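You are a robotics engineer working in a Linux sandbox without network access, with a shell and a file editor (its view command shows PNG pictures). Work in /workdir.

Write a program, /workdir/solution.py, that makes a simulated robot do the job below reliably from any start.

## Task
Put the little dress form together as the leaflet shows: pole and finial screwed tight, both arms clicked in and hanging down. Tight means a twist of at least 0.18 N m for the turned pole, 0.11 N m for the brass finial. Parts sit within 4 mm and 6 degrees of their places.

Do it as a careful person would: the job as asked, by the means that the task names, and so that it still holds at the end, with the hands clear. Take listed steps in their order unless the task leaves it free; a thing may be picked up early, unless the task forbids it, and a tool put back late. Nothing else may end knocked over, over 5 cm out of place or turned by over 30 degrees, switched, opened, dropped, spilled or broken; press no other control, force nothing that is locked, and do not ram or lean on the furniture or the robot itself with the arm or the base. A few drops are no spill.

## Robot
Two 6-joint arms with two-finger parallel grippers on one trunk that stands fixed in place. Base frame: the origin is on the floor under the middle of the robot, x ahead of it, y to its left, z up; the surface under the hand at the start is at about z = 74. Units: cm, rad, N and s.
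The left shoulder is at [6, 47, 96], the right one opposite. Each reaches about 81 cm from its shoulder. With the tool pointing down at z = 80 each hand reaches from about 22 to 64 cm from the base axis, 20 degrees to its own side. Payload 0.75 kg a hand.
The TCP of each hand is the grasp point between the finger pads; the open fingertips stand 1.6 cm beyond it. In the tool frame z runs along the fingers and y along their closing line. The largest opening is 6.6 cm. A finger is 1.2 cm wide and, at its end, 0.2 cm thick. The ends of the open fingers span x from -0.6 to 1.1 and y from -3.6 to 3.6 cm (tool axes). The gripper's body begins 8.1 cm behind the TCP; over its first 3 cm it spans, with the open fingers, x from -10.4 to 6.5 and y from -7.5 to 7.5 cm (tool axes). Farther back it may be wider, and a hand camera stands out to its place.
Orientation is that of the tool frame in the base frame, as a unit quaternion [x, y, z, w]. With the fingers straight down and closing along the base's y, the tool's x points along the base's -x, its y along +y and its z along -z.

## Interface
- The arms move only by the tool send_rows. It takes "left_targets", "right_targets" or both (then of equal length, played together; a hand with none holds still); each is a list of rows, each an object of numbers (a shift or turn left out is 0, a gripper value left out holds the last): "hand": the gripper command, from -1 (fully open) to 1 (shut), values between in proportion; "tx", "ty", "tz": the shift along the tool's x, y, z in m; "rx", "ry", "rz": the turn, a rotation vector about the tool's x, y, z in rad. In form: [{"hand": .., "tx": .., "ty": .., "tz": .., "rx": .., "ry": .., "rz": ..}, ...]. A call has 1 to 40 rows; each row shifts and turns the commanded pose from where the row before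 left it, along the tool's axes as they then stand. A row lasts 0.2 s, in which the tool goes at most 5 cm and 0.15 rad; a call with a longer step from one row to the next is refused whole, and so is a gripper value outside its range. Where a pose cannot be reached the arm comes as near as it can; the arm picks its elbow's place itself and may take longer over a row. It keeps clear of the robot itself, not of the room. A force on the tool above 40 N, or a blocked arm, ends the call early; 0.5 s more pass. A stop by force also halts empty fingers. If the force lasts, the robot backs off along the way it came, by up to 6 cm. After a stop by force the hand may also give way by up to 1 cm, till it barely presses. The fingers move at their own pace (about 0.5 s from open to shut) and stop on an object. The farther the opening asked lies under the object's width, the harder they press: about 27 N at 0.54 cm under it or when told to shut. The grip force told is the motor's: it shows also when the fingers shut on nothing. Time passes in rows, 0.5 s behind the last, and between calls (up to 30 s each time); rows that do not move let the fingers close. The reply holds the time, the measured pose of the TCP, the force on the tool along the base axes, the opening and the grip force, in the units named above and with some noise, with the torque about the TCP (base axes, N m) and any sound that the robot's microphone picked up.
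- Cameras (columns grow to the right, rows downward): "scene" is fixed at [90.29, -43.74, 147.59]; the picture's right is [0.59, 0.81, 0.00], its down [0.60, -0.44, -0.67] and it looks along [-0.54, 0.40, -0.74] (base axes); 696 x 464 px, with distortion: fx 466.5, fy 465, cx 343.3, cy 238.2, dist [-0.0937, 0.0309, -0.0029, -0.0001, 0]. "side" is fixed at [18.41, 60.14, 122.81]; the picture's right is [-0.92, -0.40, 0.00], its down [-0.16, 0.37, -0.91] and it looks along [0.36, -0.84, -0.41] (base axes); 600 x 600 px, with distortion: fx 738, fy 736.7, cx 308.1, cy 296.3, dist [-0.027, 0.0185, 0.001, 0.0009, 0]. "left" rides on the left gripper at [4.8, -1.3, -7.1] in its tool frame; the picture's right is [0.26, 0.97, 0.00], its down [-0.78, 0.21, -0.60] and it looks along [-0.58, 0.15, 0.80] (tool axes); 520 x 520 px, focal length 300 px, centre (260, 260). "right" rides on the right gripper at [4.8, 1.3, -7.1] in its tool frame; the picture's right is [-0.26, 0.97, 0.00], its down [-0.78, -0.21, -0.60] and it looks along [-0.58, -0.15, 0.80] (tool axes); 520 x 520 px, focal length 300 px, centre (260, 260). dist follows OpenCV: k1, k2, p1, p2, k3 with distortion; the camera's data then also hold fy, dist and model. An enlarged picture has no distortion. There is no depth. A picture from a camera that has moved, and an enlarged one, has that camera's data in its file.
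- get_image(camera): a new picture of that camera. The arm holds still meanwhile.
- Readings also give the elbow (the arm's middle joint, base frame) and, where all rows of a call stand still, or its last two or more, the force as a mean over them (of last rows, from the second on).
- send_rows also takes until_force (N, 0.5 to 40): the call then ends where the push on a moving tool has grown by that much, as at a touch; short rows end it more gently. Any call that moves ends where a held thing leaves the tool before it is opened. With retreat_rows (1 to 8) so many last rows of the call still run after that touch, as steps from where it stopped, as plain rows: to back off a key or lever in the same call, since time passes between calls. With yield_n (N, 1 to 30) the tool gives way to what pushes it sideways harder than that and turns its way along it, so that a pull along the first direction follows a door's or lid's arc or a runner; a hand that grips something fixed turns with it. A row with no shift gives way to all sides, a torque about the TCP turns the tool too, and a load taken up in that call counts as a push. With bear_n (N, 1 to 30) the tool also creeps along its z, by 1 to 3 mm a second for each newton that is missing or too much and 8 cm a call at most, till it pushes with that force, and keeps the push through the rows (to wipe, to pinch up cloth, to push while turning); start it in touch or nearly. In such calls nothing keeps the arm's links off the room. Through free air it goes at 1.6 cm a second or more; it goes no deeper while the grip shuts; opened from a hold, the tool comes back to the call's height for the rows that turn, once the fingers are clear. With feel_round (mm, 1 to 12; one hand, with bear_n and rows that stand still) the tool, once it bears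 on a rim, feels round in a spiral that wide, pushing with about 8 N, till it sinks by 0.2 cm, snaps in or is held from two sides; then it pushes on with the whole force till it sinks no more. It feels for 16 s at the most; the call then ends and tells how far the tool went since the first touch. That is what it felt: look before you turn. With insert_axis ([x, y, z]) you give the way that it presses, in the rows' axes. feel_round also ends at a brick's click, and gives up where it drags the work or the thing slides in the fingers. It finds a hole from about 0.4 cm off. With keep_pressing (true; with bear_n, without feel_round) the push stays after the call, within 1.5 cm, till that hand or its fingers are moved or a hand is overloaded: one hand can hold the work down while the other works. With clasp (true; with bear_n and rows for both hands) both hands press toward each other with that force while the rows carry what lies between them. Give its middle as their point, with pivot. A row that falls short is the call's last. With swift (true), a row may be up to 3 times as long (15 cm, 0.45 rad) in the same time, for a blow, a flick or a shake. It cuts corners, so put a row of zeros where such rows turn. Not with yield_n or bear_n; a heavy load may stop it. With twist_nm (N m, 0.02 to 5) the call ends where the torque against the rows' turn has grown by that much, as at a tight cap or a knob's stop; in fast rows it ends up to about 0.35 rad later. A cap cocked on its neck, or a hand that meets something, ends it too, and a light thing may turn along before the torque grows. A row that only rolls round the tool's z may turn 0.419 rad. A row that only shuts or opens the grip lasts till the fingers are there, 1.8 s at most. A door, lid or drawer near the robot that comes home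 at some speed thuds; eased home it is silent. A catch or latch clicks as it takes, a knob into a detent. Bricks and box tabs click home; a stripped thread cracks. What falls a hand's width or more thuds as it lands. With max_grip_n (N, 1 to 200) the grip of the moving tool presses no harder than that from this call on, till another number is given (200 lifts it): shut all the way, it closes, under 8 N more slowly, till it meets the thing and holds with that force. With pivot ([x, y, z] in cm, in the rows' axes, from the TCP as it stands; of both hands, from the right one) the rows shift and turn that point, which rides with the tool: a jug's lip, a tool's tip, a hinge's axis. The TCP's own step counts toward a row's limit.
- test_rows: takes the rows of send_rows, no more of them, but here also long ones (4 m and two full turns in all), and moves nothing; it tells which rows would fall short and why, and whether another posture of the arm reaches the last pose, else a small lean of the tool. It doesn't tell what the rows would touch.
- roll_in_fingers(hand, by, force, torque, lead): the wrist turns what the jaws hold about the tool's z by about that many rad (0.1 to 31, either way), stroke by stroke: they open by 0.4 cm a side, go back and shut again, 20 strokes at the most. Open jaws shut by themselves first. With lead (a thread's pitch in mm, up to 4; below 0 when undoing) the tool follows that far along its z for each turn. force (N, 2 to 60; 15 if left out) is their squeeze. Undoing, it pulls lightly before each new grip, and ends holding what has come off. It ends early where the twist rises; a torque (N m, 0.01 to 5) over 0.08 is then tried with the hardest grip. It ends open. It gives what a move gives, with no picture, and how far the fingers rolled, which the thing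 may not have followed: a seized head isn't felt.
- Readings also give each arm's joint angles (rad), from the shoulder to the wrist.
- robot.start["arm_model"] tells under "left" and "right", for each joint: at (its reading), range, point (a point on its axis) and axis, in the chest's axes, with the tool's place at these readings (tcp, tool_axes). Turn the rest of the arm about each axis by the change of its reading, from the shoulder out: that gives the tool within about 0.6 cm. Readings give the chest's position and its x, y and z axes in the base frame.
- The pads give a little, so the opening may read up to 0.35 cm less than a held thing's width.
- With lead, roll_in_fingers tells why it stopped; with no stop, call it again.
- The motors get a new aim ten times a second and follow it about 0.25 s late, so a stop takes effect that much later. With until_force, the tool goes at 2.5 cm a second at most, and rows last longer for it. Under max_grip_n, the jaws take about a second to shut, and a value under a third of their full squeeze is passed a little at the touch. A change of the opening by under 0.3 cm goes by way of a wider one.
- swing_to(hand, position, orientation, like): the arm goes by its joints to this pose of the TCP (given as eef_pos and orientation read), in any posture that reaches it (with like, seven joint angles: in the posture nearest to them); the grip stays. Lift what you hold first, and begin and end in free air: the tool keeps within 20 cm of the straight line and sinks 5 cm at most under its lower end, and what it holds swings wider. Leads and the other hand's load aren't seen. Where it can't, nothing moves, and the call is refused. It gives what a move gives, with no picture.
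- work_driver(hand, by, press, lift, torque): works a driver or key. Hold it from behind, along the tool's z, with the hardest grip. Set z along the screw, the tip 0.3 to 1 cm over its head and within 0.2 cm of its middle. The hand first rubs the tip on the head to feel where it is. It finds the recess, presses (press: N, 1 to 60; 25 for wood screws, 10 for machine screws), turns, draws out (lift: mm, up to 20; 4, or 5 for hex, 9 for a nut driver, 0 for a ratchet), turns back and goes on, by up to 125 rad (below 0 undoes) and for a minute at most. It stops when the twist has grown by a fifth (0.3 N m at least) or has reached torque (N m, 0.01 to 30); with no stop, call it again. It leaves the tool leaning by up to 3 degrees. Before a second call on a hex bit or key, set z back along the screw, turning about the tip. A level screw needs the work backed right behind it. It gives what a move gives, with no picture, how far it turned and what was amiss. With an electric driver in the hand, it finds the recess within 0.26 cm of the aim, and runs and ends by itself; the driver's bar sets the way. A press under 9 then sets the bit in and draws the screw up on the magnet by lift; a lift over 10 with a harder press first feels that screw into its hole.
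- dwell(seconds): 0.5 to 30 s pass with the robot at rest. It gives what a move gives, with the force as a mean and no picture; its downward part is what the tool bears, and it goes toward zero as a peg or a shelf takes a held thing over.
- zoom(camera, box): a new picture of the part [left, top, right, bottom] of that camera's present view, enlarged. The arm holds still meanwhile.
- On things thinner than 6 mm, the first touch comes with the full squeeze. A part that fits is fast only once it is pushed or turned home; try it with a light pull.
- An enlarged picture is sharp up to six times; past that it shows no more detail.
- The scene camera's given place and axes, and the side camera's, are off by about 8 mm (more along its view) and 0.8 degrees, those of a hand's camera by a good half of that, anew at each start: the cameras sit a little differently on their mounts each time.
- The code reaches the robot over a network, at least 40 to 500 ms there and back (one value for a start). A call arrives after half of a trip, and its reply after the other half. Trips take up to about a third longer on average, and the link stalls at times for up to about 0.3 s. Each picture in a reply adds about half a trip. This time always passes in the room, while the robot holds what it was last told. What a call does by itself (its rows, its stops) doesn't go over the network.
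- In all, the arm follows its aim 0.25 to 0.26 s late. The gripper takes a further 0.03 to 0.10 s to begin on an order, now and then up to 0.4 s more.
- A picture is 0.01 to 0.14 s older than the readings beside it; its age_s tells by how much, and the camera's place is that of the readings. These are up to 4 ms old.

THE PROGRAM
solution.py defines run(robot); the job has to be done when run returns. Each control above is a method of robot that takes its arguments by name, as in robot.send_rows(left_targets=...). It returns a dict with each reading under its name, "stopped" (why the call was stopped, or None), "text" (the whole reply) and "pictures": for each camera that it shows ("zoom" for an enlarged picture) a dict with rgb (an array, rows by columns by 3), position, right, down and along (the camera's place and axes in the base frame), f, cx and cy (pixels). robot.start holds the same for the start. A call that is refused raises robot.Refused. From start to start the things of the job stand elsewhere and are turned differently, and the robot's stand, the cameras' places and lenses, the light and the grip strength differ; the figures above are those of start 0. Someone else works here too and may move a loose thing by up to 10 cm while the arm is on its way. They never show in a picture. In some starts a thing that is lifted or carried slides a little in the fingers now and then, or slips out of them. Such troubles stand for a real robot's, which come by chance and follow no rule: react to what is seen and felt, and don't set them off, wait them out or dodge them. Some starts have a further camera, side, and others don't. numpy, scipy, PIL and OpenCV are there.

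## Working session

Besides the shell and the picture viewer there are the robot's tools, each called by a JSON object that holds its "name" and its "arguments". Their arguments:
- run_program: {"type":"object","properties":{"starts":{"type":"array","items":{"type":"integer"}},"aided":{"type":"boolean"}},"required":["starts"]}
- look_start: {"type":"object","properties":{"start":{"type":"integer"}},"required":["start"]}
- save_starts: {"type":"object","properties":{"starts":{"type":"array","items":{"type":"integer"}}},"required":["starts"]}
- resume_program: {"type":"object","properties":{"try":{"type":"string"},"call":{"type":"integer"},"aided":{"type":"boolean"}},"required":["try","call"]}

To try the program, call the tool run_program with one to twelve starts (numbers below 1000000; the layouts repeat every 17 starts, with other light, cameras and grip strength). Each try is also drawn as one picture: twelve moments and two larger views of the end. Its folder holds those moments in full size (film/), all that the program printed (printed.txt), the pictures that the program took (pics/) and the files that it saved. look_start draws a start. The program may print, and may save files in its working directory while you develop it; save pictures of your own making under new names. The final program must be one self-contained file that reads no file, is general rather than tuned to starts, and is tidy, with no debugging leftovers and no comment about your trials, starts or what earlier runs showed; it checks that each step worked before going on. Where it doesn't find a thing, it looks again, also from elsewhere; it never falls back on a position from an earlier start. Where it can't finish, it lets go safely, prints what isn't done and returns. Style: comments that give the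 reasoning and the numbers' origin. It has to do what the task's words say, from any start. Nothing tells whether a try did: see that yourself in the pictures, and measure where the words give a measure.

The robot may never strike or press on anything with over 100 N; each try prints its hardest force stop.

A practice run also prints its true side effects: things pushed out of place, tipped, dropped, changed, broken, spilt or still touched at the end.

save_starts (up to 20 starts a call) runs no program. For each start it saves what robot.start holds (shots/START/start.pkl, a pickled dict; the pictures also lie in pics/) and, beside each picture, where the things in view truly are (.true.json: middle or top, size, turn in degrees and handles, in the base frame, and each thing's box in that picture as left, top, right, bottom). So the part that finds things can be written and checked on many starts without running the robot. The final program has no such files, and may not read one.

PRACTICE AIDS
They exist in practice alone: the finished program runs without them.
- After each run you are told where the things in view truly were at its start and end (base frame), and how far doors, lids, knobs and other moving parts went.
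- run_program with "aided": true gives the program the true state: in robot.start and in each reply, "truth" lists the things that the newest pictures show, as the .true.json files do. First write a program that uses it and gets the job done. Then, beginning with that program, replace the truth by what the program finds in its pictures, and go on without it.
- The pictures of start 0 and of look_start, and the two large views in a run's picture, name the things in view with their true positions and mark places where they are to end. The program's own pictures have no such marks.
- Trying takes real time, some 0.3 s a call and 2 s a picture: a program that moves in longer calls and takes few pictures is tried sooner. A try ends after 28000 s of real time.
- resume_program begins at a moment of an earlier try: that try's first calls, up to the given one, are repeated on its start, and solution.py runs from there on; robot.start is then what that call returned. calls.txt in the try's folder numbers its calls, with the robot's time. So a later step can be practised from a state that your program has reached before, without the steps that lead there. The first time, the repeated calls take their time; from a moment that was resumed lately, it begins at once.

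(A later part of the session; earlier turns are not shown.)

```bash
cd /workdir && cat src/50_hand* src/60_room*
```

```text
# ---------------------------------------------------------------------------------------------
# One arm with its gripper: readings, rows, and moves that make up for the joints' friction
# ---------------------------------------------------------------------------------------------
OPEN = 6.6
TIP = 1.6  # the fingertips stand this far beyond the TCP


class Trouble(Exception):
    """A step did not work out as planned."""


def finger(side):
    """A finger at no opening. Rows: z, half width, and the inner and outer face's y."""
    sections = [(TIP, 0.65, 0, 0.2), (-1, 1.5, 0.15, 1.25), (-4.5, 2.7, 0.45, 2.4), (-6, 3.3, 0.55, 2.7),
                (-8.7, 2.4, 0.65, 2.7)]
    return Block([(x, side * y, z) for z, half, *faces in sections for x in (-half, half) for y in faces])


FINGERS = {side: finger(side) for side in (1, -1)}
# The jaws' rail, the motor housing, the camera, and the bracket on the side opposite the camera.
PALM = [box((-3.4, 3.4), (-7.5, 7.5), (-12, -8.1)), box((-3.2, 3.2), (-3.2, 3.2), (-23, -12)),
        box((3, 6.9), (-3.2, 3.2), (-11.5, -7.1)), box((-12, -3), (-2.7, 2.7), (-16.5, -10.5))]


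class Camera(Body):
    def __init__(self, belief, parent, local, sd, name, robot):
        super().__init__(belief, parent, local, sd)
        self.name, self.lens = name, View(robot.start["pictures"][name])

    def preview(self, pose=None):
        """A view that serves to tell where things would show."""
        self.lens.pose = self.pose if pose is None else pose
        return self.lens


class Hand:
    """Friction leaves each joint free play: it stands still while its command is within BAND
    (measured by reversing each joint) and trails by half of that while it moves. So commands lead
    by that half. A steady sag does not matter: `command` is reckoned anew from each joint that moved."""
    BAND = np.array([9, 17, 13, 3, 4, 8]) * 1e-3
    GRAIN = 6e-4  # a change of a joint below this is not worth asking for

    def __init__(self, robot, belief, side):
        self.robot, self.side, self.shoulder = robot, side, SHOULDER[side]
        self.linkage = Linkage(belief, side)
        self.read(robot.start)
        self.command, self.held = self.joints, None
        self.mount = inverse(self.read_pose) @ camera_pose(robot.start["pictures"][side])
        self.camera = Camera(belief, self.linkage, self.mount, [0.35] * 3 + [0.007] * 3, side, robot)

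    @property
    def joints(self):
        return self.linkage.joints

    @property
    def pose(self):
        return self.linkage.pose

    def read(self, reply):
        name = self.side + "_"
        self.gap, self.grip_force = reply[name + "finger_gap"], reply[name + "grasp_force"]
        self.read_pose = frame(reply[name + "eef_pos"], Rotation.from_quat(reply[name + "orientation"]).as_matrix())
        self.locate(self.read_pose, np.delete(reply[name + "joint angles"], 2) * MIRROR[self.side], 7e-4)

    def locate(self, pose, q, q_sd):
        """Joint angles from the tool's pose, which is read more finely than they are."""
        sd = np.repeat([0.015, 7e-4], 3)
        J = jacobian(self.shoulder, q) / sd[:, None]
        error = twist_between(chain(self.shoulder, q)[0], pose) / sd
        self.linkage.moved_to(q + np.linalg.solve(J.T @ J + np.eye(6) / q_sd ** 2, J.T @ error))

    def solids(self, pose=None, gap=None):
        """The gripper as (pose, solids) pairs."""
        pose, gap = self.pose if pose is None else pose, self.gap if gap is None else gap
        return [(pose, PALM)] + [(pose @ frame((0, side * gap / 2, 0)), [f]) for side, f in FINGERS.items()]

    def postures(self, pose, spare=0.06):
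        """Joint readings that bring the tool to pose, clear of the limits, the nearest first."""
        fit = [q for q in self.linkage.postures(pose)
               if (q > JOINT_LOW + spare).all() and (q < JOINT_HIGH - spare).all() and q[2] > 0.3 + 2 * spare]
        return sorted(fit, key=lambda q: np.abs(q - self.joints).sum())

    def posture(self, pose, near=None, spare=0.01):
        """The posture for a pose that lies on the same branch as the present one."""
        near = self.joints if near is None else near
        for q in self.postures(pose, spare):
            if np.abs(q - near).max() < 1.2:
                return q
        raise Trouble(f"the {self.side} arm does not reach there")

    def rows(self, commands, gap=None):
        poses = chain(self.shoulder, np.array([self.command, *commands]))[0]
        rows = []
        for before, after in zip(poses, poses[1:]):
            step = inverse(before) @ after
            rows.append(dict(zip(("tx", "ty", "tz", "rx", "ry", "rz"),
                                 map(float, np.r_[step[:3, 3] / 100, turn_of(step[:3, :3])]))))
        if gap is not None:
            rows[0]["hand"] = 1 - 2 * gap / OPEN
        return rows

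    def send(self, rows, **options):
        for first in range(0, len(rows), 40):
            reply = self.robot.send_rows(**{self.side + "_targets": rows[first:first + 40]}, **options)
            self.read(reply)
            if reply["stopped"]:
                break
        return reply

    def follow(self, path, rest=2, gap=None):
        """Run through the postures of path, a row each, then put the commands back into the
        middle of the bands so that the joints stop creeping. Returns what is left to go."""
        start = q = self.joints
        commands, way = [], np.zeros(6)
        for goal in path:
            moving = np.abs(goal - q) > self.GRAIN
            way = np.where(moving, np.sign(goal - q), way)
            q = np.where(moving, goal, q)
            if not commands:
                commands.append(start + way * self.BAND / 2)
            commands.append(q + way * self.BAND / 2)
        reply = self.send(self.rows(commands + commands[-1:] * rest + [q], gap))
        left = q - self.joints
        stuck = np.abs(self.joints - start) < self.GRAIN
        self.command = np.where(stuck, q, self.joints)
        if reply["stopped"]:
            self.command = self.joints
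            raise Trouble(f"the {self.side} arm was stopped: {reply['stopped']}")
        return left

    def travel(self, waypoints, speed=3.5, gap=None):
        """Go through postures on straight lines of the joints, easing off at each corner."""
        path, q = [], self.joints
        for goal in waypoints:
            line = np.linspace(q, goal, 30)
            poses = chain(self.shoulder, line)[0]
            # Rows may be 5 cm and 0.15 rad long; the eased line is pi/2 faster in its middle.
            length = max(np.linalg.norm(np.diff(poses[:, :3, 3], axis=0), axis=1).max() * 29 / speed,
                         np.linalg.norm(np.diff(poses[:, :3, :3], axis=0), axis=(1, 2)).max() * 29 / 0.18,
                         np.abs(goal - q).max() / 0.16)
            count = int(length * np.pi / 2) + 1
            path += [q + (goal - q) * (1 - np.cos(np.pi * i / count)) / 2 for i in range(1, count + 1)]
            q = goal
        self.follow(path, 3, gap)

    def line(self, goal, pace):
        """Postures along the straight line of the tool to goal, pace cm apart."""
        start, path = self.pose, [self.joints]
        twist = twist_between(start, goal)
        count = int(max(np.linalg.norm(twist[:3]) / pace, np.linalg.norm(twist[3:]) / 0.08)) + 1
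        for i in range(1, count + 1):
            path.append(self.posture(nudged(start, twist * i / count), path[-1]))
        return path[1:]

    def glide(self, goal, pace=1.0):
        self.follow(self.line(goal, pace))
        return twist_between(self.pose, goal)

    def settle(self, goal, within=0.07, tries=4, lever=0.0):
        """Bring the tool to goal in free air, judged at `lever` cm beyond the TCP. The robot's
        aims scatter by about 0.5 mm, so this is partly a matter of trying again."""
        point = np.array([0, 0, lever])
        for attempt in range(tries + 1):
            off = max(np.linalg.norm(carry(goal, point) - carry(self.pose, point)),
                      5 * np.linalg.norm(twist_between(self.pose, goal)[3:]))
            if off < within or attempt == tries:
                return off
            self.glide(goal)

    def push(self, goal, give, step=0.3):
        """Go toward goal in steps till the tool trails by `give` cm, and keep up that push: the
        joints' softness makes about 5 N of each cm. Returns how far the tool has gone."""
        start, q, way = self.pose, self.joints, np.zeros(6)
        twist = twist_between(start, goal)
        length = np.linalg.norm(twist[:3])
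        for asked in np.linspace(0, length, int(length / step) + 2)[1:]:
            before, q = q, self.posture(nudged(start, twist * min(asked / length, 1)), q)
            way = np.where(np.abs(q - before) > self.GRAIN, np.sign(q - before), way)
            command = q + way * self.BAND / 2
            reply = self.send(self.rows([command]))
            self.command = self.joints if reply["stopped"] else command
            gone = twist_between(start, self.pose)[:3] @ twist[:3] / length
            if asked - gone > give or reply["stopped"]:
                break
        return gone

    def relax(self):
        """Stop pushing."""
        q = self.joints
        self.send(self.rows([q]))
        self.command = q

    def grip(self, gap, **options):
        self.send([{"hand": 1 - 2 * gap / OPEN}], **options)
# ---------------------------------------------------------------------------------------------
# The room: parts, what the arms have to keep clear of, and ways through it
# ---------------------------------------------------------------------------------------------
def skin_points(solids, gap=0.7):
    """Points all over the solids, about gap apart."""
    points = []
    for solid in solids:
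        rows = np.arange(len(solid.z))
        for k in np.interp(np.linspace(0, solid.run[-1], int(solid.run[-1] / gap) + 2), solid.run, rows):
            count = max(1, int(2 * np.pi * np.interp(k, rows, solid.radius[:, 0]) / gap + 0.99))
            ring = solid.surface(np.full(count, k), np.arange(count) * 2 * np.pi / count)[0]
            points.append(carry(solid.pose, ring))
    return np.concatenate(points)


def hull_of(points):
    """A coarse convex solid round the points: their extremes in 26 directions."""
    directions = np.array([d for d in itertools.product((-1, 0, 1), repeat=3) if any(d)])
    return Block(points[np.unique((points @ directions.T).argmax(0))])


def to_segments(points, a, b):
    """Distances (n, k) of k points from n segments."""
    along = b - a
    t = np.clip(((points - a[:, None]) * along[:, None]).sum(2) / (along * along).sum(1)[:, None], 0, 1)
    return np.linalg.norm(points - a[:, None] - t[..., None] * along[:, None], axis=2)


class Part(Body):
    def __init__(self, belief, name, solids):
        super().__init__(belief, None, np.eye(4), np.zeros(6))
        self.name, self.solids, self.known = name, solids, False
        self.points = skin_points(solids)
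        self.hull = hull_of(self.points)
        self.middle = (self.points.min(0) + self.points.max(0)) / 2
        self.size = np.linalg.norm(self.points - self.middle, axis=1).max()
        self.girth = np.median(np.ptp(self.points, axis=0)) / 2

    @property
    def centre(self):
        return carry(self.pose, self.middle)

    def rides_on(self, other):
        node = self
        while isinstance(node, Body) and node is not other:
            node = node.parent
        return node is other


class Room:
    """Knows where things are, and plans the arms' ways between them."""
    LINK = 3.8  # radius of the arms' links

    def __init__(self, hands, parts):
        self.hands, self.parts = hands, parts
        self.leaflet_x = lambda y: 100.0
        self.clutter = np.zeros((0, 3))

    def other(self, hand):
        return next(h for h in self.hands if h is not hand)

    def screens(self, camera, but=()):
        """All that can hide something from the camera, as (pose, solids) pairs."""
        screens = [(p.pose, p.solids) for p in self.parts if p.known and p not in but]
        for hand in self.hands:
            if hand in but:
                continue
            palm, *fingers = hand.solids()
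            screens += fingers
            if hand.camera is not camera:
                _, elbow, wrist, _ = chain(hand.shoulder, hand.joints + hand.linkage.errors[:6])
                screens += [palm] + [(frame(a, turn_between(UP, unit(b - a))), [LINK_BLOCK])
                                     for a, b in ((wrist, elbow), (elbow, hand.shoulder))]
        return screens

    def furniture(self, points, floor):
        """Distance from the table, the robot's own plate and the leaflet, which leans back."""
        x, y, z = np.moveaxis(points, -1, 0)
        plate = np.maximum(x - 19, z - 83.5)
        leaflet = np.maximum(0.9 * (self.leaflet_x(y) + 0.45 * (z - TABLE_Z) - x), z - TABLE_Z - 27)
        return np.minimum(z - floor, np.minimum(plate, leaflet))

    def obstacles(self, hand, but):
        """Points with radii: the parts, the clutter and the other arm."""
        points = [self.clutter] + [carry(p.pose, p.points) for p in self.parts
                                   if p.known and p not in but and not p.rides_on(hand.linkage)]
        radii = [np.zeros(sum(map(len, points)))]
        other = self.other(hand)
        if other not in but:
            _, elbow, wrist, _ = chain(other.shoulder, other.joints + other.linkage.errors[:6])
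            links = np.vstack([np.linspace(other.shoulder, elbow, 12), np.linspace(elbow, wrist, 12)])
            shell = np.vstack([carry(pose, s.shell) for pose, solids in other.solids() for s in solids])
            points += [links, shell]
            radii += [np.full(len(links), self.LINK + 1), np.full(len(shell), 0.5)]
        return np.vstack(points), np.concatenate(radii)

    def clearance(self, hand, postures, gap=None, load=None, but=(), floor=TABLE_Z, enough=5.0):
        """For each posture, how far the arm stays from all else, up to `enough`. `load` is a
        list of (part, its pose in the tool); what the hand holds now, if left out."""
        postures = np.atleast_2d(postures)
        tools = hand.linkage.tool(postures)
        _, elbows, wrists, _ = chain(hand.shoulder, postures + hand.linkage.errors[:6])
        if load is None:
            load = [(p, inverse(hand.pose) @ p.pose) for p in self.parts if p.rides_on(hand.linkage)]
        pieces = [(pose, s) for pose, solids in hand.solids(np.eye(4), gap) for s in solids]
        pieces += [(pose, part.hull) for part, pose in load]
        corners = np.vstack([carry(pose, s.corners) for pose, s in pieces])
        corners = np.einsum("nij,kj->nki", tools[:, :3, :3], corners) + tools[:, None, :3, 3]
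        links = np.linspace(elbows, wrists, 4).swapaxes(0, 1)
        clear = np.minimum(self.furniture(corners, floor).min(1), self.furniture(links, floor).min(1) - self.LINK)
        clear = np.minimum(clear, enough)
        points, radii = self.obstacles(hand, [*but, *(part for part, _ in load)])
        if len(points):
            clear = np.minimum(clear, (to_segments(points, elbows, wrists) - radii).min(1) - self.LINK)
            local = np.einsum("nki,nij->nkj", points - tools[:, None, :3, 3], tools[:, :3, :3])
            for pose, solid in pieces:
                box_of = carry(pose, solid.corners)
                pad = enough + radii[:, None]
                i, k = np.nonzero(((local > box_of.min(0) - pad) & (local < box_of.max(0) + pad)).all(2))
                np.minimum.at(clear, i, solid.distance(carry(inverse(pose), local[i, k])) - radii[k])
        return clear

    def raised(self, hand, q, height):
        """A posture with the tool higher up, drawn in and tipped outward as far as that takes."""
        pose = hand.linkage.tool(q)
        outward = level(heading(pose[:3, 3] - hand.shoulder))
        for inward, tip in [(0, 0), (0.3, 0.015), (0.6, 0.03), (0.9, 0.045)]:
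            twist = height * np.r_[UP - inward * outward, tip * np.cross(outward, UP)]
            for higher in hand.postures(nudged(pose, twist)):
                if np.abs(higher - q).max() < 0.6 + 0.04 * height:
                    return higher
        return None

    def plan(self, hand, goal, gap=None, margin=2.5):
        """Waypoints to goal. Near either end the way may be as tight as that end is."""
        start, floor = hand.joints, TABLE_Z + 3  # with the margin that clears the cotton reels
        gap = max(hand.gap, gap or 0)
        ends = hand.linkage.tool(np.array([start, goal]))
        at_ends = self.clearance(hand, [start, goal], gap, floor=floor)

        def free(a, b):
            line = np.linspace(a, b, int(np.abs((b - a) * [60, 60, 45, 20, 20, 12]).sum() / 2.5) + 2)
            tools = hand.linkage.tool(line)
            away = (np.linalg.norm(tools[:, None, :3, 3] - ends[:, :3, 3], axis=2)
                    + 3 * np.linalg.norm(tools[:, None, :3, :3] - ends[:, :3, :3], axis=(2, 3)))
            needed = np.minimum(margin, (at_ends - 0.3 + 0.15 * away).min(1))
            return all((self.clearance(hand, line[i::4], gap, floor=floor, enough=margin) >= needed[i::4]).all()
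                       for i in range(min(4, len(line))))

        if free(start, goal):
            return [goal]
        outs, ins = [start], [goal]
        for height in (4, 9, 15, 22, 30):
            for ladder, end in ((outs, start), (ins, goal)):
                higher = self.raised(hand, end, height)
                if higher is not None and free(ladder[-1], higher):
                    ladder.append(higher)
                    for i, j in itertools.product(range(len(outs)), range(len(ins))):
                        if (outs[i] is higher or ins[j] is higher) and free(outs[i], ins[j]):
                            return self.shortened(outs[:i + 1] + ins[j::-1], free)
        # Two trees of random postures grow toward each other.
        random, trees = np.random.default_rng(0), [[outs[:i + 1] for i in range(len(outs))],
                                                   [ins[:i + 1] for i in range(len(ins))]]
        for attempt in range(150):
            q = np.clip((start + goal) / 2 + [0, -0.4, 0, 0, 0, 0] + random.normal(size=6) * 0.45,
                        JOINT_LOW + [0.1, 0.1, 0.5, 0.1, 0.1, 0.1], JOINT_HIGH - 0.1)
            joined = []
            for tree in trees:
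                branch = min(tree, key=lambda b: np.abs(b[-1] - q).sum())
                if free(branch[-1], q):
                    tree.append(branch + [q])
                    joined.append(branch)
            if len(joined) == 2:
                return self.shortened(joined[0] + [q] + joined[1][::-1], free)
        raise Trouble(f"no free way for the {hand.side} arm")

    @staticmethod
    def shortened(way, free):
        short = [way[0]]
        for i in range(1, len(way) - 1):
            if not free(short[-1], way[i + 1]):
                short.append(way[i])
        return short[1:] + way[-1:]

    def go(self, hand, goal, gap=None):
        hand.travel(self.plan(hand, goal, gap), 3.5 if hand.held is None else 2.5, gap)


LINK_BLOCK = box((-3, 3), (-3, 3), (-3, FOREARM + 3))
```

```bash
cd /workdir && cat src/70_sight* src/80_skills*
```

```text
# ---------------------------------------------------------------------------------------------
# Sight: aiming a camera, and feeding what it shows to the belief
# ---------------------------------------------------------------------------------------------
class Sight:
    def __init__(self, robot, belief, room):
        self.robot, self.belief, self.room = robot, belief, room
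        self.fixed = [Camera(belief, None, camera_pose(picture), [0.8] * 3 + [0.012] * 3, name, robot)
                      for name, picture in robot.start["pictures"].items() if name not in SHOULDER]

    def snap(self, camera, points=None, border=0.0):
        """A new picture, enlarged to the points and `border` cm round them if they are given."""
        lens, name, box_ = camera.preview(), camera.name, None
        if points is not None:
            pixel = np.clip(lens.project(points), 0, lens.size)
            border = border * lens.focal / np.linalg.norm(np.mean(points, 0) - lens.eye)
            # Enlarged pictures keep the camera's proportions, and are sharp up to six times.
            part = max(((np.ptp(pixel, axis=0) + 2 * border) / lens.size).max(), 1 / 6)
            if part < 0.85:
                half = lens.size * part / 2
                middle = np.clip((pixel.min(0) + pixel.max(0)) / 2, half, lens.size - half)
                box_ = [int(round(v)) for v in np.r_[middle - half, middle + half]]
        if box_ is None:
            picture = self.robot.get_image(camera=name)["pictures"][name]
        else:
            picture = self.robot.zoom(camera=name, box=box_)["pictures"]["zoom"]
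        for hand in self.room.hands:
            if hand.camera is camera:
                hand.locate(camera_pose(picture) @ inverse(hand.mount), hand.joints, 0.01)
        view = View(picture)
        view.camera, view.pose = camera, camera.pose
        return view

    def relative(self, part, node):
        """How the part's pose, seen from a camera or another node, depends on the state."""
        point = part.pose[:3, 3]
        return part.sensitivity(point) - node.sensitivity(point)

    def doubt(self, part, node, point=None):
        """The largest standard deviation of where a point of the part is, seen from node."""
        point = part.centre if point is None else point
        spread = self.belief.spread(part.sensitivity(point) - node.sensitivity(point))
        return np.sqrt(np.linalg.eigvalsh(spread[:3, :3])[-1])

    def fit(self, view, part):
        view.pose = view.camera.pose
        return Fit(view, part.solids, part.pose, self.belief.spread(self.relative(part, view.camera)),
                   self.room.screens(view.camera, [part]))

    def take_in(self, view, part, fit):
        """The shapes are good to about 0.2 mm, and their size tells the distance to 0.4 %."""
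        along = np.r_[(part.pose[:3, 3] - view.eye) * 0.004, 0, 0, 0]
        slop = np.diag([0.02] * 3 + [0.004] * 3) ** 2 + np.outer(along, along)
        fade = np.linalg.inv(np.eye(6) + fit.information @ slop)
        self.belief.update(self.relative(part, view.camera), fade @ fit.information, fade @ fit.evidence)
        view.pose = view.camera.pose

    def measure(self, view, part):
        """True if the part shows where it is believed to be, False if not, None if it is hidden."""
        middle = view.project(part.centre)
        reach = part.size * view.focal / np.linalg.norm(part.centre - view.eye)
        if (middle < -reach).any() or (middle > view.size + reach).any() or \
                (part.centre - view.eye) @ view.pose[:3, 2] < 2:
            return None
        fit = self.fit(view, part)
        if fit.count < 20 or fit.share < 0.25:
            return None
        if fit.support < 0.62 or fit.surprise > 35:
            return False
        # Where the search was wide, a partial match may well be something else.
        if self.doubt(part, view.camera) > 0.3 * part.girth and (fit.share < 0.7 or fit.support < 0.75):
            return None
        self.take_in(view, part, fit)
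        return True

    def measure_all(self, view, first=()):
        """Fit every known part. Large and well-known ones go first and steady the others."""
        parts = sorted((p for p in self.room.parts if p.known),
                       key=lambda p: self.doubt(p, view.camera) / p.girth - 0.02 * (p in first))
        return {part: self.measure(view, part) for part in parts}

    def look(self, camera, *parts, points=None):
        """Take a picture of these parts, or of these points on them, and tell which showed."""
        if points is None and parts:
            points = np.vstack([carry(p.pose, p.hull.corners) for p in parts])
        border = 0.6 + 2.5 * max((self.doubt(p, camera) for p in parts), default=0)
        seen = self.measure_all(self.snap(camera, points, border), parts)
        return [seen[part] for part in parts]

    def viewpoints(self, hand, target, distances, rolls=(0,)):
        """(posture, direction from target to camera, distance) that put target a little above
        the picture's middle, where the fingers are not."""
        mount = hand.camera.local
        ray = mount[:3, :3] @ unit([0, -0.22, 1])
        across = unit(np.array([0, 1, 0]) - ray * ray[1])
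        in_tool = np.c_[np.cross(across, ray), across, ray]
        outward = heading(target - hand.shoulder)
        for azimuth, elevation, distance, roll in itertools.product(
                outward + np.arange(-120, 121, 20) * DEG, np.arange(12, 90, 12) * DEG, distances, rolls):
            axes = tool_axes(azimuth, np.pi / 2 - elevation, roll)
            R = axes @ in_tool.T
            for q in hand.postures(frame(target - distance * axes[:, 2] - R @ mount[:3, 3], R)):
                yield q, -axes[:, 2], distance

    def aim(self, hand, points, distance, dislike, rolls=(0,), but=()):
        """Move to the least disliked viewpoint that shows most of the points."""
        points = np.atleast_2d(points)
        distances = distance * np.array([1, 1.3, 1.7])
        options = [(dislike(direction) + 0.8 * np.log(far / distance) + 0.06 * np.abs(q - hand.joints).sum()
                    + 0.15 * abs(q[3]) + 0.3 * (q[4] < 0), q)
                   for q, direction, far in self.viewpoints(hand, points.mean(0), distances, rolls)]
        screens = self.room.screens(hand.camera, [hand, *but])
        ways_tried = 0
        for _, q in sorted(options, key=lambda option: option[0]):
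            tool = hand.linkage.tool(q)
            if hand.camera.preview(tool @ hand.camera.local).shows(points, screens).mean() < 0.7 or \
                    self.room.clearance(hand, q, OPEN, floor=TABLE_Z + 2.5, enough=3.5)[0] < 3:
                continue
            try:
                way = self.room.plan(hand, q, OPEN)
            except Trouble:
                ways_tried += 1
                if ways_tried > 3:
                    break
                continue
            hand.travel(way, gap=OPEN)
            return True
        return False


def from_about(azimuth, elevation):
    """A dislike for viewpoints: their angle from this direction, as seen from the target."""
    wish = level(azimuth) * np.cos(elevation) + UP * np.sin(elevation)
    return lambda direction: 1.5 * angle_between(direction, wish)
# ---------------------------------------------------------------------------------------------
# Handling: picking parts up and putting them down
# ---------------------------------------------------------------------------------------------
# Where each round part is held: height on its axis, width there, and how far beyond the TCP.
HOLDS = {"iron foot": (3.2, 0.58, 0.8), "pin dish": (0.85, 5.57, 1.0), "turned pole": (3.8, 2.6, 1.0),
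         "brass collar": (0.75, 3.0, 1.0), "linen torso": (19.3, 2.7, 0.9), "neck cap": (0.7, 3.06, 1.0),
         "brass finial": (1.9, 2.4, 0.5)}
YAWS = np.arange(24) * 15 * DEG


class Grasp:
    """The tool's pose in a part's frame, and the postures to take and to leave the part."""

    def __init__(self, local, width, cost):
        self.local, self.width, self.cost = local, width, cost
        self.gap = min(width + 2.2, OPEN)


Move = namedtuple("Move", "cost hand grasp goal taking leaving")


def awkwardness(q):
    """The wrist is least exact when nearly straight, and a rolled forearm settles slowly."""
    return 0.3 * abs(q[3]) + 0.08 * abs(q[5]) + 3 * max(0.45 - abs(q[4]), 0) + 0.3 * (q[4] < 0) + max(0.7 - q[2], 0)


class Handler:
    def __init__(self, robot):
        self.robot, self.belief = robot, Belief()
        self.hands = self.left, self.right = [Hand(robot, self.belief, side) for side in SHOULDER]
        shapes = [("iron foot", FOOT), ("pin dish", DISH), ("turned pole", POLE), ("brass collar", COLLAR),
                  ("linen torso", TORSO), ("neck cap", CAP), ("brass finial", FINIAL),
                  ("padded arm", ARM), ("padded arm", ARM)]
        self.parts = [Part(self.belief, name, solids) for name, solids in shapes]
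        self.foot, self.dish, self.pole, self.collar, self.torso, self.cap, self.finial, *self.arms = self.parts
        self.room = Room(self.hands, self.parts)
        self.sight = Sight(robot, self.belief, self.room)

    def grasps(self, part, pitches):
        """Ways to hold a round part, the fingers leaning from its axis by one of the pitches."""
        height, width, beyond = HOLDS[part.name]
        for pitch, azimuth in itertools.product(pitches, YAWS):
            R = tool_axes(azimuth, pitch)
            tool = part.pose @ frame(UP * height - R[:, 2] * beyond, R)
            if abs(tool[2, 1]) < 0.2 and tool[2, 2] < 0.05:
                lowest = carry(tool, FINGERS[1].corners)[:, 2].min()
                tool = shifted(tool, UP * max(TABLE_Z + 0.22 - lowest, 0))
                yield Grasp(inverse(part.pose) @ tool, width, 1.5 * abs(pitch))

    @staticmethod
    def stand_off(pose, part, tool):
        """How far the tool backs along its fingers till they are well clear of the part."""
        local = carry(inverse(tool) @ pose, part.points)
        return np.clip(TIP + 2.5 - local[np.abs(local[:, 0]) < 2, 2].min(initial=0), 5, 12)

    def rate(self, hand, tools, gap, load, but):
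        """(cost, postures) for running through tool poses; None if out of reach or blocked."""
        for q in sorted(hand.postures(tools[0]), key=awkwardness):
            postures = [q]
            try:
                for tool in tools[1:]:
                    postures.append(hand.posture(tool, postures[-1], 0.05))
            except Trouble:
                continue
            # The fingertips may come close to the table; nothing else should come close to anything.
            clear = self.room.clearance(hand, postures, gap, load, [*but, self.room.other(hand)], TABLE_Z - 1.5, 2).min()
            palm = carry(tools[0], np.vstack([block.corners for block in PALM]))[:, 2].min() - TABLE_Z
            clear = min(clear, palm - 0.5)
            if clear > 0.4:
                return awkwardness(q) + 0.8 * max(1.6 - clear, 0) ** 2, postures
        return None

    def choose(self, part, grasps, goals, approach, hands, but=()):
        """The cheapest way to take the part to one of the goals, (cost, pose) pairs, where it
        arrives against the vector `approach`, given in the goal's axes."""
        quick, exact, options = {}, {}, []

        def at_least(hand, tool):
            key = hand.side, (tool.round(2) + 0).tobytes()
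            if key not in quick:
                quick[key] = min(map(awkwardness, hand.postures(tool)), default=np.inf)
            return quick[key], key

        for hand, grasp in itertools.product(hands, grasps):
            taking, take_key = at_least(hand, part.pose @ grasp.local)
            for cost, goal in goals if taking < np.inf else ():
                leaving, leave_key = at_least(hand, goal @ grasp.local)
                if leaving < np.inf:
                    options.append((grasp.cost + cost + taking + leaving, cost, hand, grasp, goal, take_key, leave_key))
        best = None
        for bound, cost, hand, grasp, goal, take_key, leave_key in sorted(options, key=lambda option: option[0]):
            if best is not None and bound >= best.cost:
                break
            if take_key not in exact:
                tool = part.pose @ grasp.local
                back = self.stand_off(part.pose, part, tool)
                tools = [tool, shifted(tool, UP * 3), tool @ frame((0, 0, -back / 2)), tool @ frame((0, 0, -back))]
                exact[take_key] = self.rate(hand, tools, grasp.gap, [], [part])
            if exact[take_key] and leave_key not in exact:
                tool = goal @ grasp.local
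                tools = [tool, tool @ frame((0, 0, -4)), goal @ frame(approach) @ grasp.local]
                exact[leave_key] = self.rate(hand, tools, min(grasp.width + 1, OPEN), [], [part, *but])
            if exact[take_key] and exact[leave_key]:
                cost += grasp.cost + exact[take_key][0] + exact[leave_key][0]
                if best is None or cost < best.cost:
                    best = Move(cost, hand, grasp, goal, exact[take_key][1], exact[leave_key][1])
        return best

    def park(self, hand):
        """Folded up in front of its own shoulder, the arm is out of the other's way."""
        self.room.go(hand, np.array([-0.3 * np.sign(hand.shoulder[1]), -0.45, 1.9, 0, 1.35, 0]))

    def go(self, hand, postures, gap=None):
        """Go to the last of the postures. The other arm gives way if it is near any of them."""
        other = self.room.other(hand)
        if other.held is None and self.room.clearance(hand, postures, OPEN, [], self.parts, 0).min() < 4 and \
                self.room.clearance(hand, postures, OPEN, [], [*self.parts, other], 0).min() > \
                self.room.clearance(hand, postures, OPEN, [], self.parts, 0).min():
            self.park(other)
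        try:
            self.room.go(hand, postures[-1], gap)
        except Trouble:
            if other.held is not None:
                raise
            self.park(other)
            self.room.go(hand, postures[-1], gap)

    def take(self, part, move):
        """Approach, look again, close the fingers and lift. The part then rides on the hand."""
        hand, grasp = move.hand, move.grasp
        self.go(hand, move.taking, OPEN)
        for back in (1.8, 0):
            if not self.sight.look(hand.camera, part)[0] and back:
                raise Trouble(f"the {part.name} is not where it was")
            tool = part.pose @ grasp.local
            if back:
                hand.settle(tool @ frame((0, 0, -self.stand_off(part.pose, part, tool))), 0.3, 1)
                hand.grip(grasp.gap)
            hand.glide(tool @ frame((0, 0, -back)))
        hand.settle(tool, 0.1, 2)
        hand.grip(0)
        if not -0.5 < hand.gap - grasp.width < 0.3:
            raise Trouble(f"the fingers closed to {hand.gap:.1f} cm on the {part.name}")
        self.attach(hand, part, grasp)
        lifted = shifted(hand.pose, UP * 3)
        hand.glide(lifted)
        hand.settle(lifted, 0.6, 2)

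    def attach(self, hand, part, grasp):
        """The jaws centre the part between them and set it parallel to their faces."""
        doubt = self.sight.doubt(part, hand.linkage)
        in_tool = inverse(hand.pose) @ part.pose
        axis = in_tool[:3, 2]
        in_tool[:3, :3] = turn_between(axis, unit(axis * [1, 0, 1])) @ in_tool[:3, :3]
        in_tool[1, 3] -= carry(in_tool, grasp.local[:3, 3] + grasp.local[:3, 2])[1]
        part.put(hand.linkage, hand.pose @ in_tool, [doubt + 0.08, 0.08, doubt + 0.05, 0.02, 0.03, 0.02])
        hand.held = part

    def tool_for(self, hand, pose):
        """Where the tool has to be for the part that it holds to be at pose."""
        return pose @ inverse(hand.held.local)

    def let_go(self, hand, parent, pose, sd, opening=1.2):
        """Open the fingers a little and back off along them."""
        part = hand.held
        hand.grip(min(hand.gap + opening, OPEN))
        part.put(parent, pose, sd)
        hand.held, hand.command = None, hand.joints
        back = self.stand_off(part.pose, part, hand.pose)
        for share in (1, 0.7, 0.4):
            try:
                return hand.glide(hand.pose @ frame((0, 0, -back * share)), 1.5)
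            except Trouble:
                continue

    def put_down(self, part, move):
        hand = move.hand
        self.go(hand, move.leaving)
        self.sight.look(hand.camera, part)
        hand.settle(self.tool_for(hand, shifted(move.goal, UP * 0.8)), 0.25, 3)
        hand.push(self.tool_for(hand, shifted(move.goal, UP * -2)), 0.6, 0.4)
        standing = frame(np.r_[part.pose[:2, 3], move.goal[2, 3]], move.goal[:3, :3])
        self.let_go(hand, None, standing, [0.3, 0.3, 0.01, 0.001, 0.001, 0.05])
        return self.sight.look(hand.camera, part)[0]
```

```bash
cd /workdir && cat dev/harness.py dev/e1.py dev/e3.py dev/build.py dev/lib.py
```

```text
import pickle,base64,zlib,time,traceback,sys
np.set_printoptions(precision=3,suppress=True,linewidth=200)
LOG=open('log.txt','w')
def log(*a):
    print('[%d %.0fs]'%(G['calls'],G['t']),*a,file=LOG); LOG.flush()
G=dict(calls=0,t=0,truth={},reply=None,n=0,pics=True)
class Spy:
    def __init__(s,robot): s._r=robot; s.start=robot.start; s.Refused=robot.Refused
    def __getattr__(s,name):
        if name.startswith('_'): raise AttributeError(name)
        f=getattr(s._r,name)
        def call(**k):
            r=f(**k); G['calls']+=1; G['t']=r.get('t',G['t']); G['reply']=r
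            if r.get('pictures') and r.get('truth'): G['truth']=r['truth']
            if r.get('stopped') or 'reach' in r['text'] or 'sound' in r['text'].lower() or name in('roll_in_fingers',) or 'feel_round' in k:
                log('TEXT',name,{a:b for a,b in k.items() if 'targets' not in a},' | '.join(l for l in r['text'].split('\n') if not l.startswith(('left_','right_','chest','truth'))))
            return r
        return call
    def __getstate__(s): return {}
def overlay(view,room,name,note=''):
    im=view.rgb.copy();view.pose=view.camera.pose
    for p in room.parts:
        if p.known and (p.centre-view.eye)@view.pose[:3,2]>2:
            e=Edges(view,p.solids,p.pose,room.screens(view.camera,[p]))
            if len(e.points):
                u=np.round(e.pixels(view,p.pose)[0]).astype(int); im[u[:,1],u[:,0]]=(0,255,0)
    cv2.putText(im,name+' '+note,(4,14),0,0.45,(255,255,0),1)
    cv2.imwrite(name+'.jpg',im[:,:,::-1],[1,92])
_fit,_all=Sight.fit,Sight.measure_all
def fit(s,view,part):
    f=_fit(s,view,part)
    if f.count>=20: view.notes=getattr(view,'notes',[])+['%s %.2f/%.0f/%.1f'%(part.name.split()[-1],f.support,f.surprise,f.share)+(' d'+str(f.twist[:3].round(2)) if np.abs(f.twist[:3]).max()>.08 else '')]
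    return f
def measure_all(s,view,first=()):
    r=_all(s,view,first);G['n']+=1;name='v%03d_%s'%(G['calls'],view.camera.name)
    log(name,'f%.0f'%view.focal,', '.join(getattr(view,'notes',[])))
    if G['pics']: overlay(view,s.room,name)
    return r
Sight.fit,Sight.measure_all=fit,measure_all
_send=Hand.send
def send(s,rows,**k):
    r=_send(s,rows,**k)
    if G.get('verbose',1): log('   %s %d rows'%(s.side[0],len(rows)),sys._getframe(1).f_code.co_name,s.pose[:3,3].round(2),'F',np.array(r[s.side+'_wrist_force']),'Mz',r[s.side+'_moment'][2],'gap',s.gap,s.grip_force)
    return r
Hand.send=send
def true_of(part):
    c=[t for t in G['truth'] if t['name']==part.name]
    return min(c,key=lambda t:np.linalg.norm(part.centre-t['centre'])) if c else None
def compare(job,*parts):
    for p in parts or job.parts:
        t=true_of(p)
        if t and p.known: log('  ',p.name,'est',p.centre.round(2),'est-true',(p.centre-t['centre']).round(2),'tilt est %.1f true'%(angle_between(p.pose[:3,2],UP)/DEG),t['tilt'],'yaw',t['yaw'])
class P(pickle.Pickler):
    def persistent_id(s,o):
        if isinstance(o,Spy): return 'robot'
        if isinstance(o,View): return 'lens'
        if isinstance(o,list):
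            for n in 'FOOT DISH POLE COLLAR TORSO CAP FINIAL ARM'.split():
                if o is globals()[n]: return n
def snapshot(job):
    d=dict(cov=job.belief.covariance,hands=[{k:getattr(h,k) for k in('mount','command')}|dict(err=h.linkage.errors,joints=h.joints,held=job.parts.index(h.held) if h.held else None) for h in job.hands],
      nodes=[(n.local,job.belief.nodes.index(n.parent) if n.parent is not None else None,getattr(n,'known',None)) if isinstance(n,Body) else None for n in job.belief.nodes],
      lens={c.name:(c.lens.focal,c.lens.centre,c.lens.size) for c in job.belief.nodes if isinstance(c,Camera)},extra=getattr(job,'extra',{}),calls=G['calls'],clutter=job.room.clutter)
    return d
def checkpoint(job,name):
    job.robot.dwell(seconds=0.5)
    pickle.dump(snapshot(job),open('ck_%s.pkl'%name,'wb'));log('CHECKPOINT',name,G['calls'])
def restore(cls,robot,d):
    pics={}
    for n,(f,c,size) in d['lens'].items():
        pics[n]=dict(rgb=np.zeros((size[1],size[0],3),np.uint8),position=[0,0,0],right=[1,0,0],down=[0,1,0],along=[0,0,1],f=f,cx=c[0]+.5,cy=c[1]+.5)
    robot.start=dict(robot.start,pictures=pics)
    job=cls(robot);job.belief.covariance=d['cov']
    for n,x in zip(job.belief.nodes,d['nodes']):
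        if x: n.local=x[0];n.parent=None if x[1] is None else job.belief.nodes[x[1]];n.known=x[2]
    for h,x in zip(job.hands,d['hands']):
        for k in('mount','command'): setattr(h,k,x[k])
        h.linkage.errors=x['err'];h.held=None if x['held'] is None else job.parts[x['held']]
    job.belief.covariance=d['cov'];job.extra=d['extra'];job.room.clutter=d['clutter'];G['calls']=d['calls']
    return job
def seed_from_truth(job,truth,sd=0.5):
    for t in truth:
        c=np.array(t['centre']);cand=[p for p in job.parts if p.name==t['name']]
        if not cand or any(p.known and np.linalg.norm(p.centre-c)<4 for p in cand): continue
        p=[p for p in cand if not p.known]
        if not p: continue
        p=p[0];yaw=t['yaw']*DEG
        if p.name=='padded arm':
            x=level(yaw+np.pi/2);z=level(yaw)*np.sign(np.cos(yaw))+UP*.022;R=np.c_[x,np.cross(z,x),z]
            o=c-R@p.middle;o[2]=74.99;p.put(None,frame(o,R),[sd,sd,.03,.015,.01,.05])
        else: p.put(None,frame([c[0],c[1],74],about(2,yaw)),[sd,sd,.01,.001,.001,.05*(p is job.torso)])
        p.known=True
def run(robot):
    robot=Spy(robot)
    try: main(robot)
    except Exception: log(traceback.format_exc())
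def main(robot):
    job=Handler(robot);S=job.sight;seed_from_truth(job,robot.start['truth'],.05)
    log([p.name for p in job.parts if not p.known])
    job.room.leaflet_x=lambda y:62.
    for h in job.hands:
        q=job.room.raised(h,h.joints,max(108-h.pose[2,3],1));h.travel([q])
    for h in job.hands: S.look(h.camera)
    for c in S.fixed: S.look(c,job.foot,job.dish,job.collar)
    for h in job.hands:
        o=job.room.other(h)
        park=o.postures(frame(o.shoulder+[26,0,0]+[0,-np.sign(o.shoulder[1])*10,14],tool_axes(-np.sign(o.shoulder[1])*.37,.3)))[0]
        job.room.go(o,park)
        tgt=np.array([42,np.sign(h.shoulder[1])*3,75.]);back=heading(h.shoulder-tgt)
        for az,el,roll,d in((0,65,1.3,26),(.7,40,0,24),(-.7,40,0,24),(0,65,-1.3,24),(0,25,0,28)):
            t0=time.process_time();ok=S.aim(h,tgt,d,from_about(back+az,el*DEG),(roll,));log('aim',ok,h.joints,'cpu %.1f'%(time.process_time()-t0))
            S.look(h.camera)
            log('doubt tcp-foot %.3f'%S.doubt(job.foot,h.linkage))
        compare(job);log(h.linkage.errors,h.camera.local[:3,3]-h.mount[:3,3])
    checkpoint(job,'cal')
def hover_and_look(job,hand,part,base,seat,entry):
    S=job.sight;obs=job.room.other(hand)
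    def goal(up):
        g=base.pose@frame((0,0,seat+up));R=turn_between(part.pose[:3,2],g[:3,2])@part.pose[:3,:3]
        return job.tool_for(hand,frame(g[:3,3],R))
    lever=(inverse(hand.pose)@part.pose)[2,3]
    hand.settle(goal(entry+1.0),.3,2)
    mouth=carry(base.pose,[0,0,seat+entry]);ring=mouth+np.array([[0,0,.1],[0,0,.5],[0,0,-.5]])
    pts=np.vstack([carry(part.pose,part.hull.corners),mouth+np.array([[2,2,-2],[-2,-2,-2],[2,-2,-2],[-2,2,-2]])])
    S.look(hand.camera,part,base)
    y=hand.pose[:3,1];y=y*np.sign(y@(obs.shoulder-mouth))
    log('aim',S.aim(obs,ring,20,from_about(heading(y),20*DEG),but=[base,part]))
    for up in (.3,None):
        S.look(obs.camera,part,base,points=pts)
        H=part.sensitivity(mouth)-base.sensitivity(mouth)
        log('rel',(inverse(base.pose)@part.pose)[:3,3].round(2),'sd',np.sqrt(np.diag(job.belief.spread(H))).round(3),'inhand',part.local[:3,3].round(2),part.local[:3,2].round(3));compare(job,part,base)
        if up: log('settle',hand.settle(goal(entry+up),.06,4,lever))
    return goal
def main(robot):
    job=restore(Handler,robot,CK);S=job.sight;job.room.leaflet_x=lambda y:62.
    W=np.array([38,13,74.])
    t0=time.process_time()
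    m=job.choose(job.foot,list(job.grasps(job.foot,np.arange(-40,41,10)*DEG)),[(0,frame(W,about(2,a))) for a in YAWS],(0,0,3),job.hands)
    log('cpu',time.process_time()-t0,m.cost,m.hand.side,m.taking[0],m.leaving[0])
    job.take(job.foot,m);S.look(m.hand.camera,job.foot);compare(job,job.foot)
    log(job.put_down(job.foot,m));compare(job,job.foot)
    checkpoint(job,'foot')
    p=job.dish;seat=2.2
    m=job.choose(p,list(job.grasps(p,np.arange(-40,41,10)*DEG)),[(0,job.foot.pose@frame((0,0,seat),about(2,a))) for a in YAWS],(0,0,4),job.hands,[job.foot])
    log(m.cost,m.hand.side,m.taking[0],m.leaving[0]);h=m.hand
    job.take(p,m);S.look(h.camera,p);compare(job,p)
    job.go(h,m.leaving)
    goal=hover_and_look(job,h,p,job.foot,seat,1.8)
    checkpoint(job,'dishhover')
    log('push',h.push(goal(-1),.5));S.look(job.room.other(h).camera,p,job.foot);compare(job,p,job.foot)
    log('rel',(inverse(job.foot.pose)@p.pose)[:3,3].round(2))
    job.let_go(h,job.foot,job.foot.pose@frame((0,0,seat)),[.1,.1,.1,.02,.02,0])
    S.look(job.room.other(h).camera,p,job.foot);compare(job,p,job.foot);log('rel',p.local[:3,3].round(2))
    checkpoint(job,'dish')
import glob,sys,base64,zlib
def source(extra=()):
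    out=[]
    for f in sorted(glob.glob('/workdir/src/*.py'))+list(extra):
        if f.endswith('.pkl'): out.append('CK=pickle.loads(zlib.decompress(base64.b64decode(%r)))'%base64.b64encode(zlib.compress(open(f,'rb').read())))
        else: out.append(open(f).read().strip('\n'))
    return '\n\n\n'.join(out)+'\n'
if __name__=='__main__':
    open('/workdir/solution.py','w').write(source(sys.argv[1:]))
import sys,pickle,time,glob,json
sys.path.insert(0,'/workdir/dev')
from sheet import sheet
for _f in sorted(glob.glob('/workdir/src/*.py')): exec(compile(open(_f).read(),_f,'exec'))
np.set_printoptions(precision=3,suppress=True,linewidth=200)
def draw(v,items,scale=1,screens=()):
    im=cv2.resize(v.rgb,None,fx=scale,fy=scale,interpolation=cv2.INTER_CUBIC)
    for k,(pose,solids) in enumerate(items):
        e=Edges(v,solids,pose,[o for j,o in enumerate(items) if j!=k]+list(screens))
        for u,kind in zip(e.pixels(v,pose)[0],e.kind):
            x,y=np.round((u+0.5)*scale-0.5).astype(int); c=[(0,255,0),(0,255,255),(255,0,255)][int(kind)]
            im[y:y+min(scale,2),x:x+min(scale,2)]=c
    return im
```

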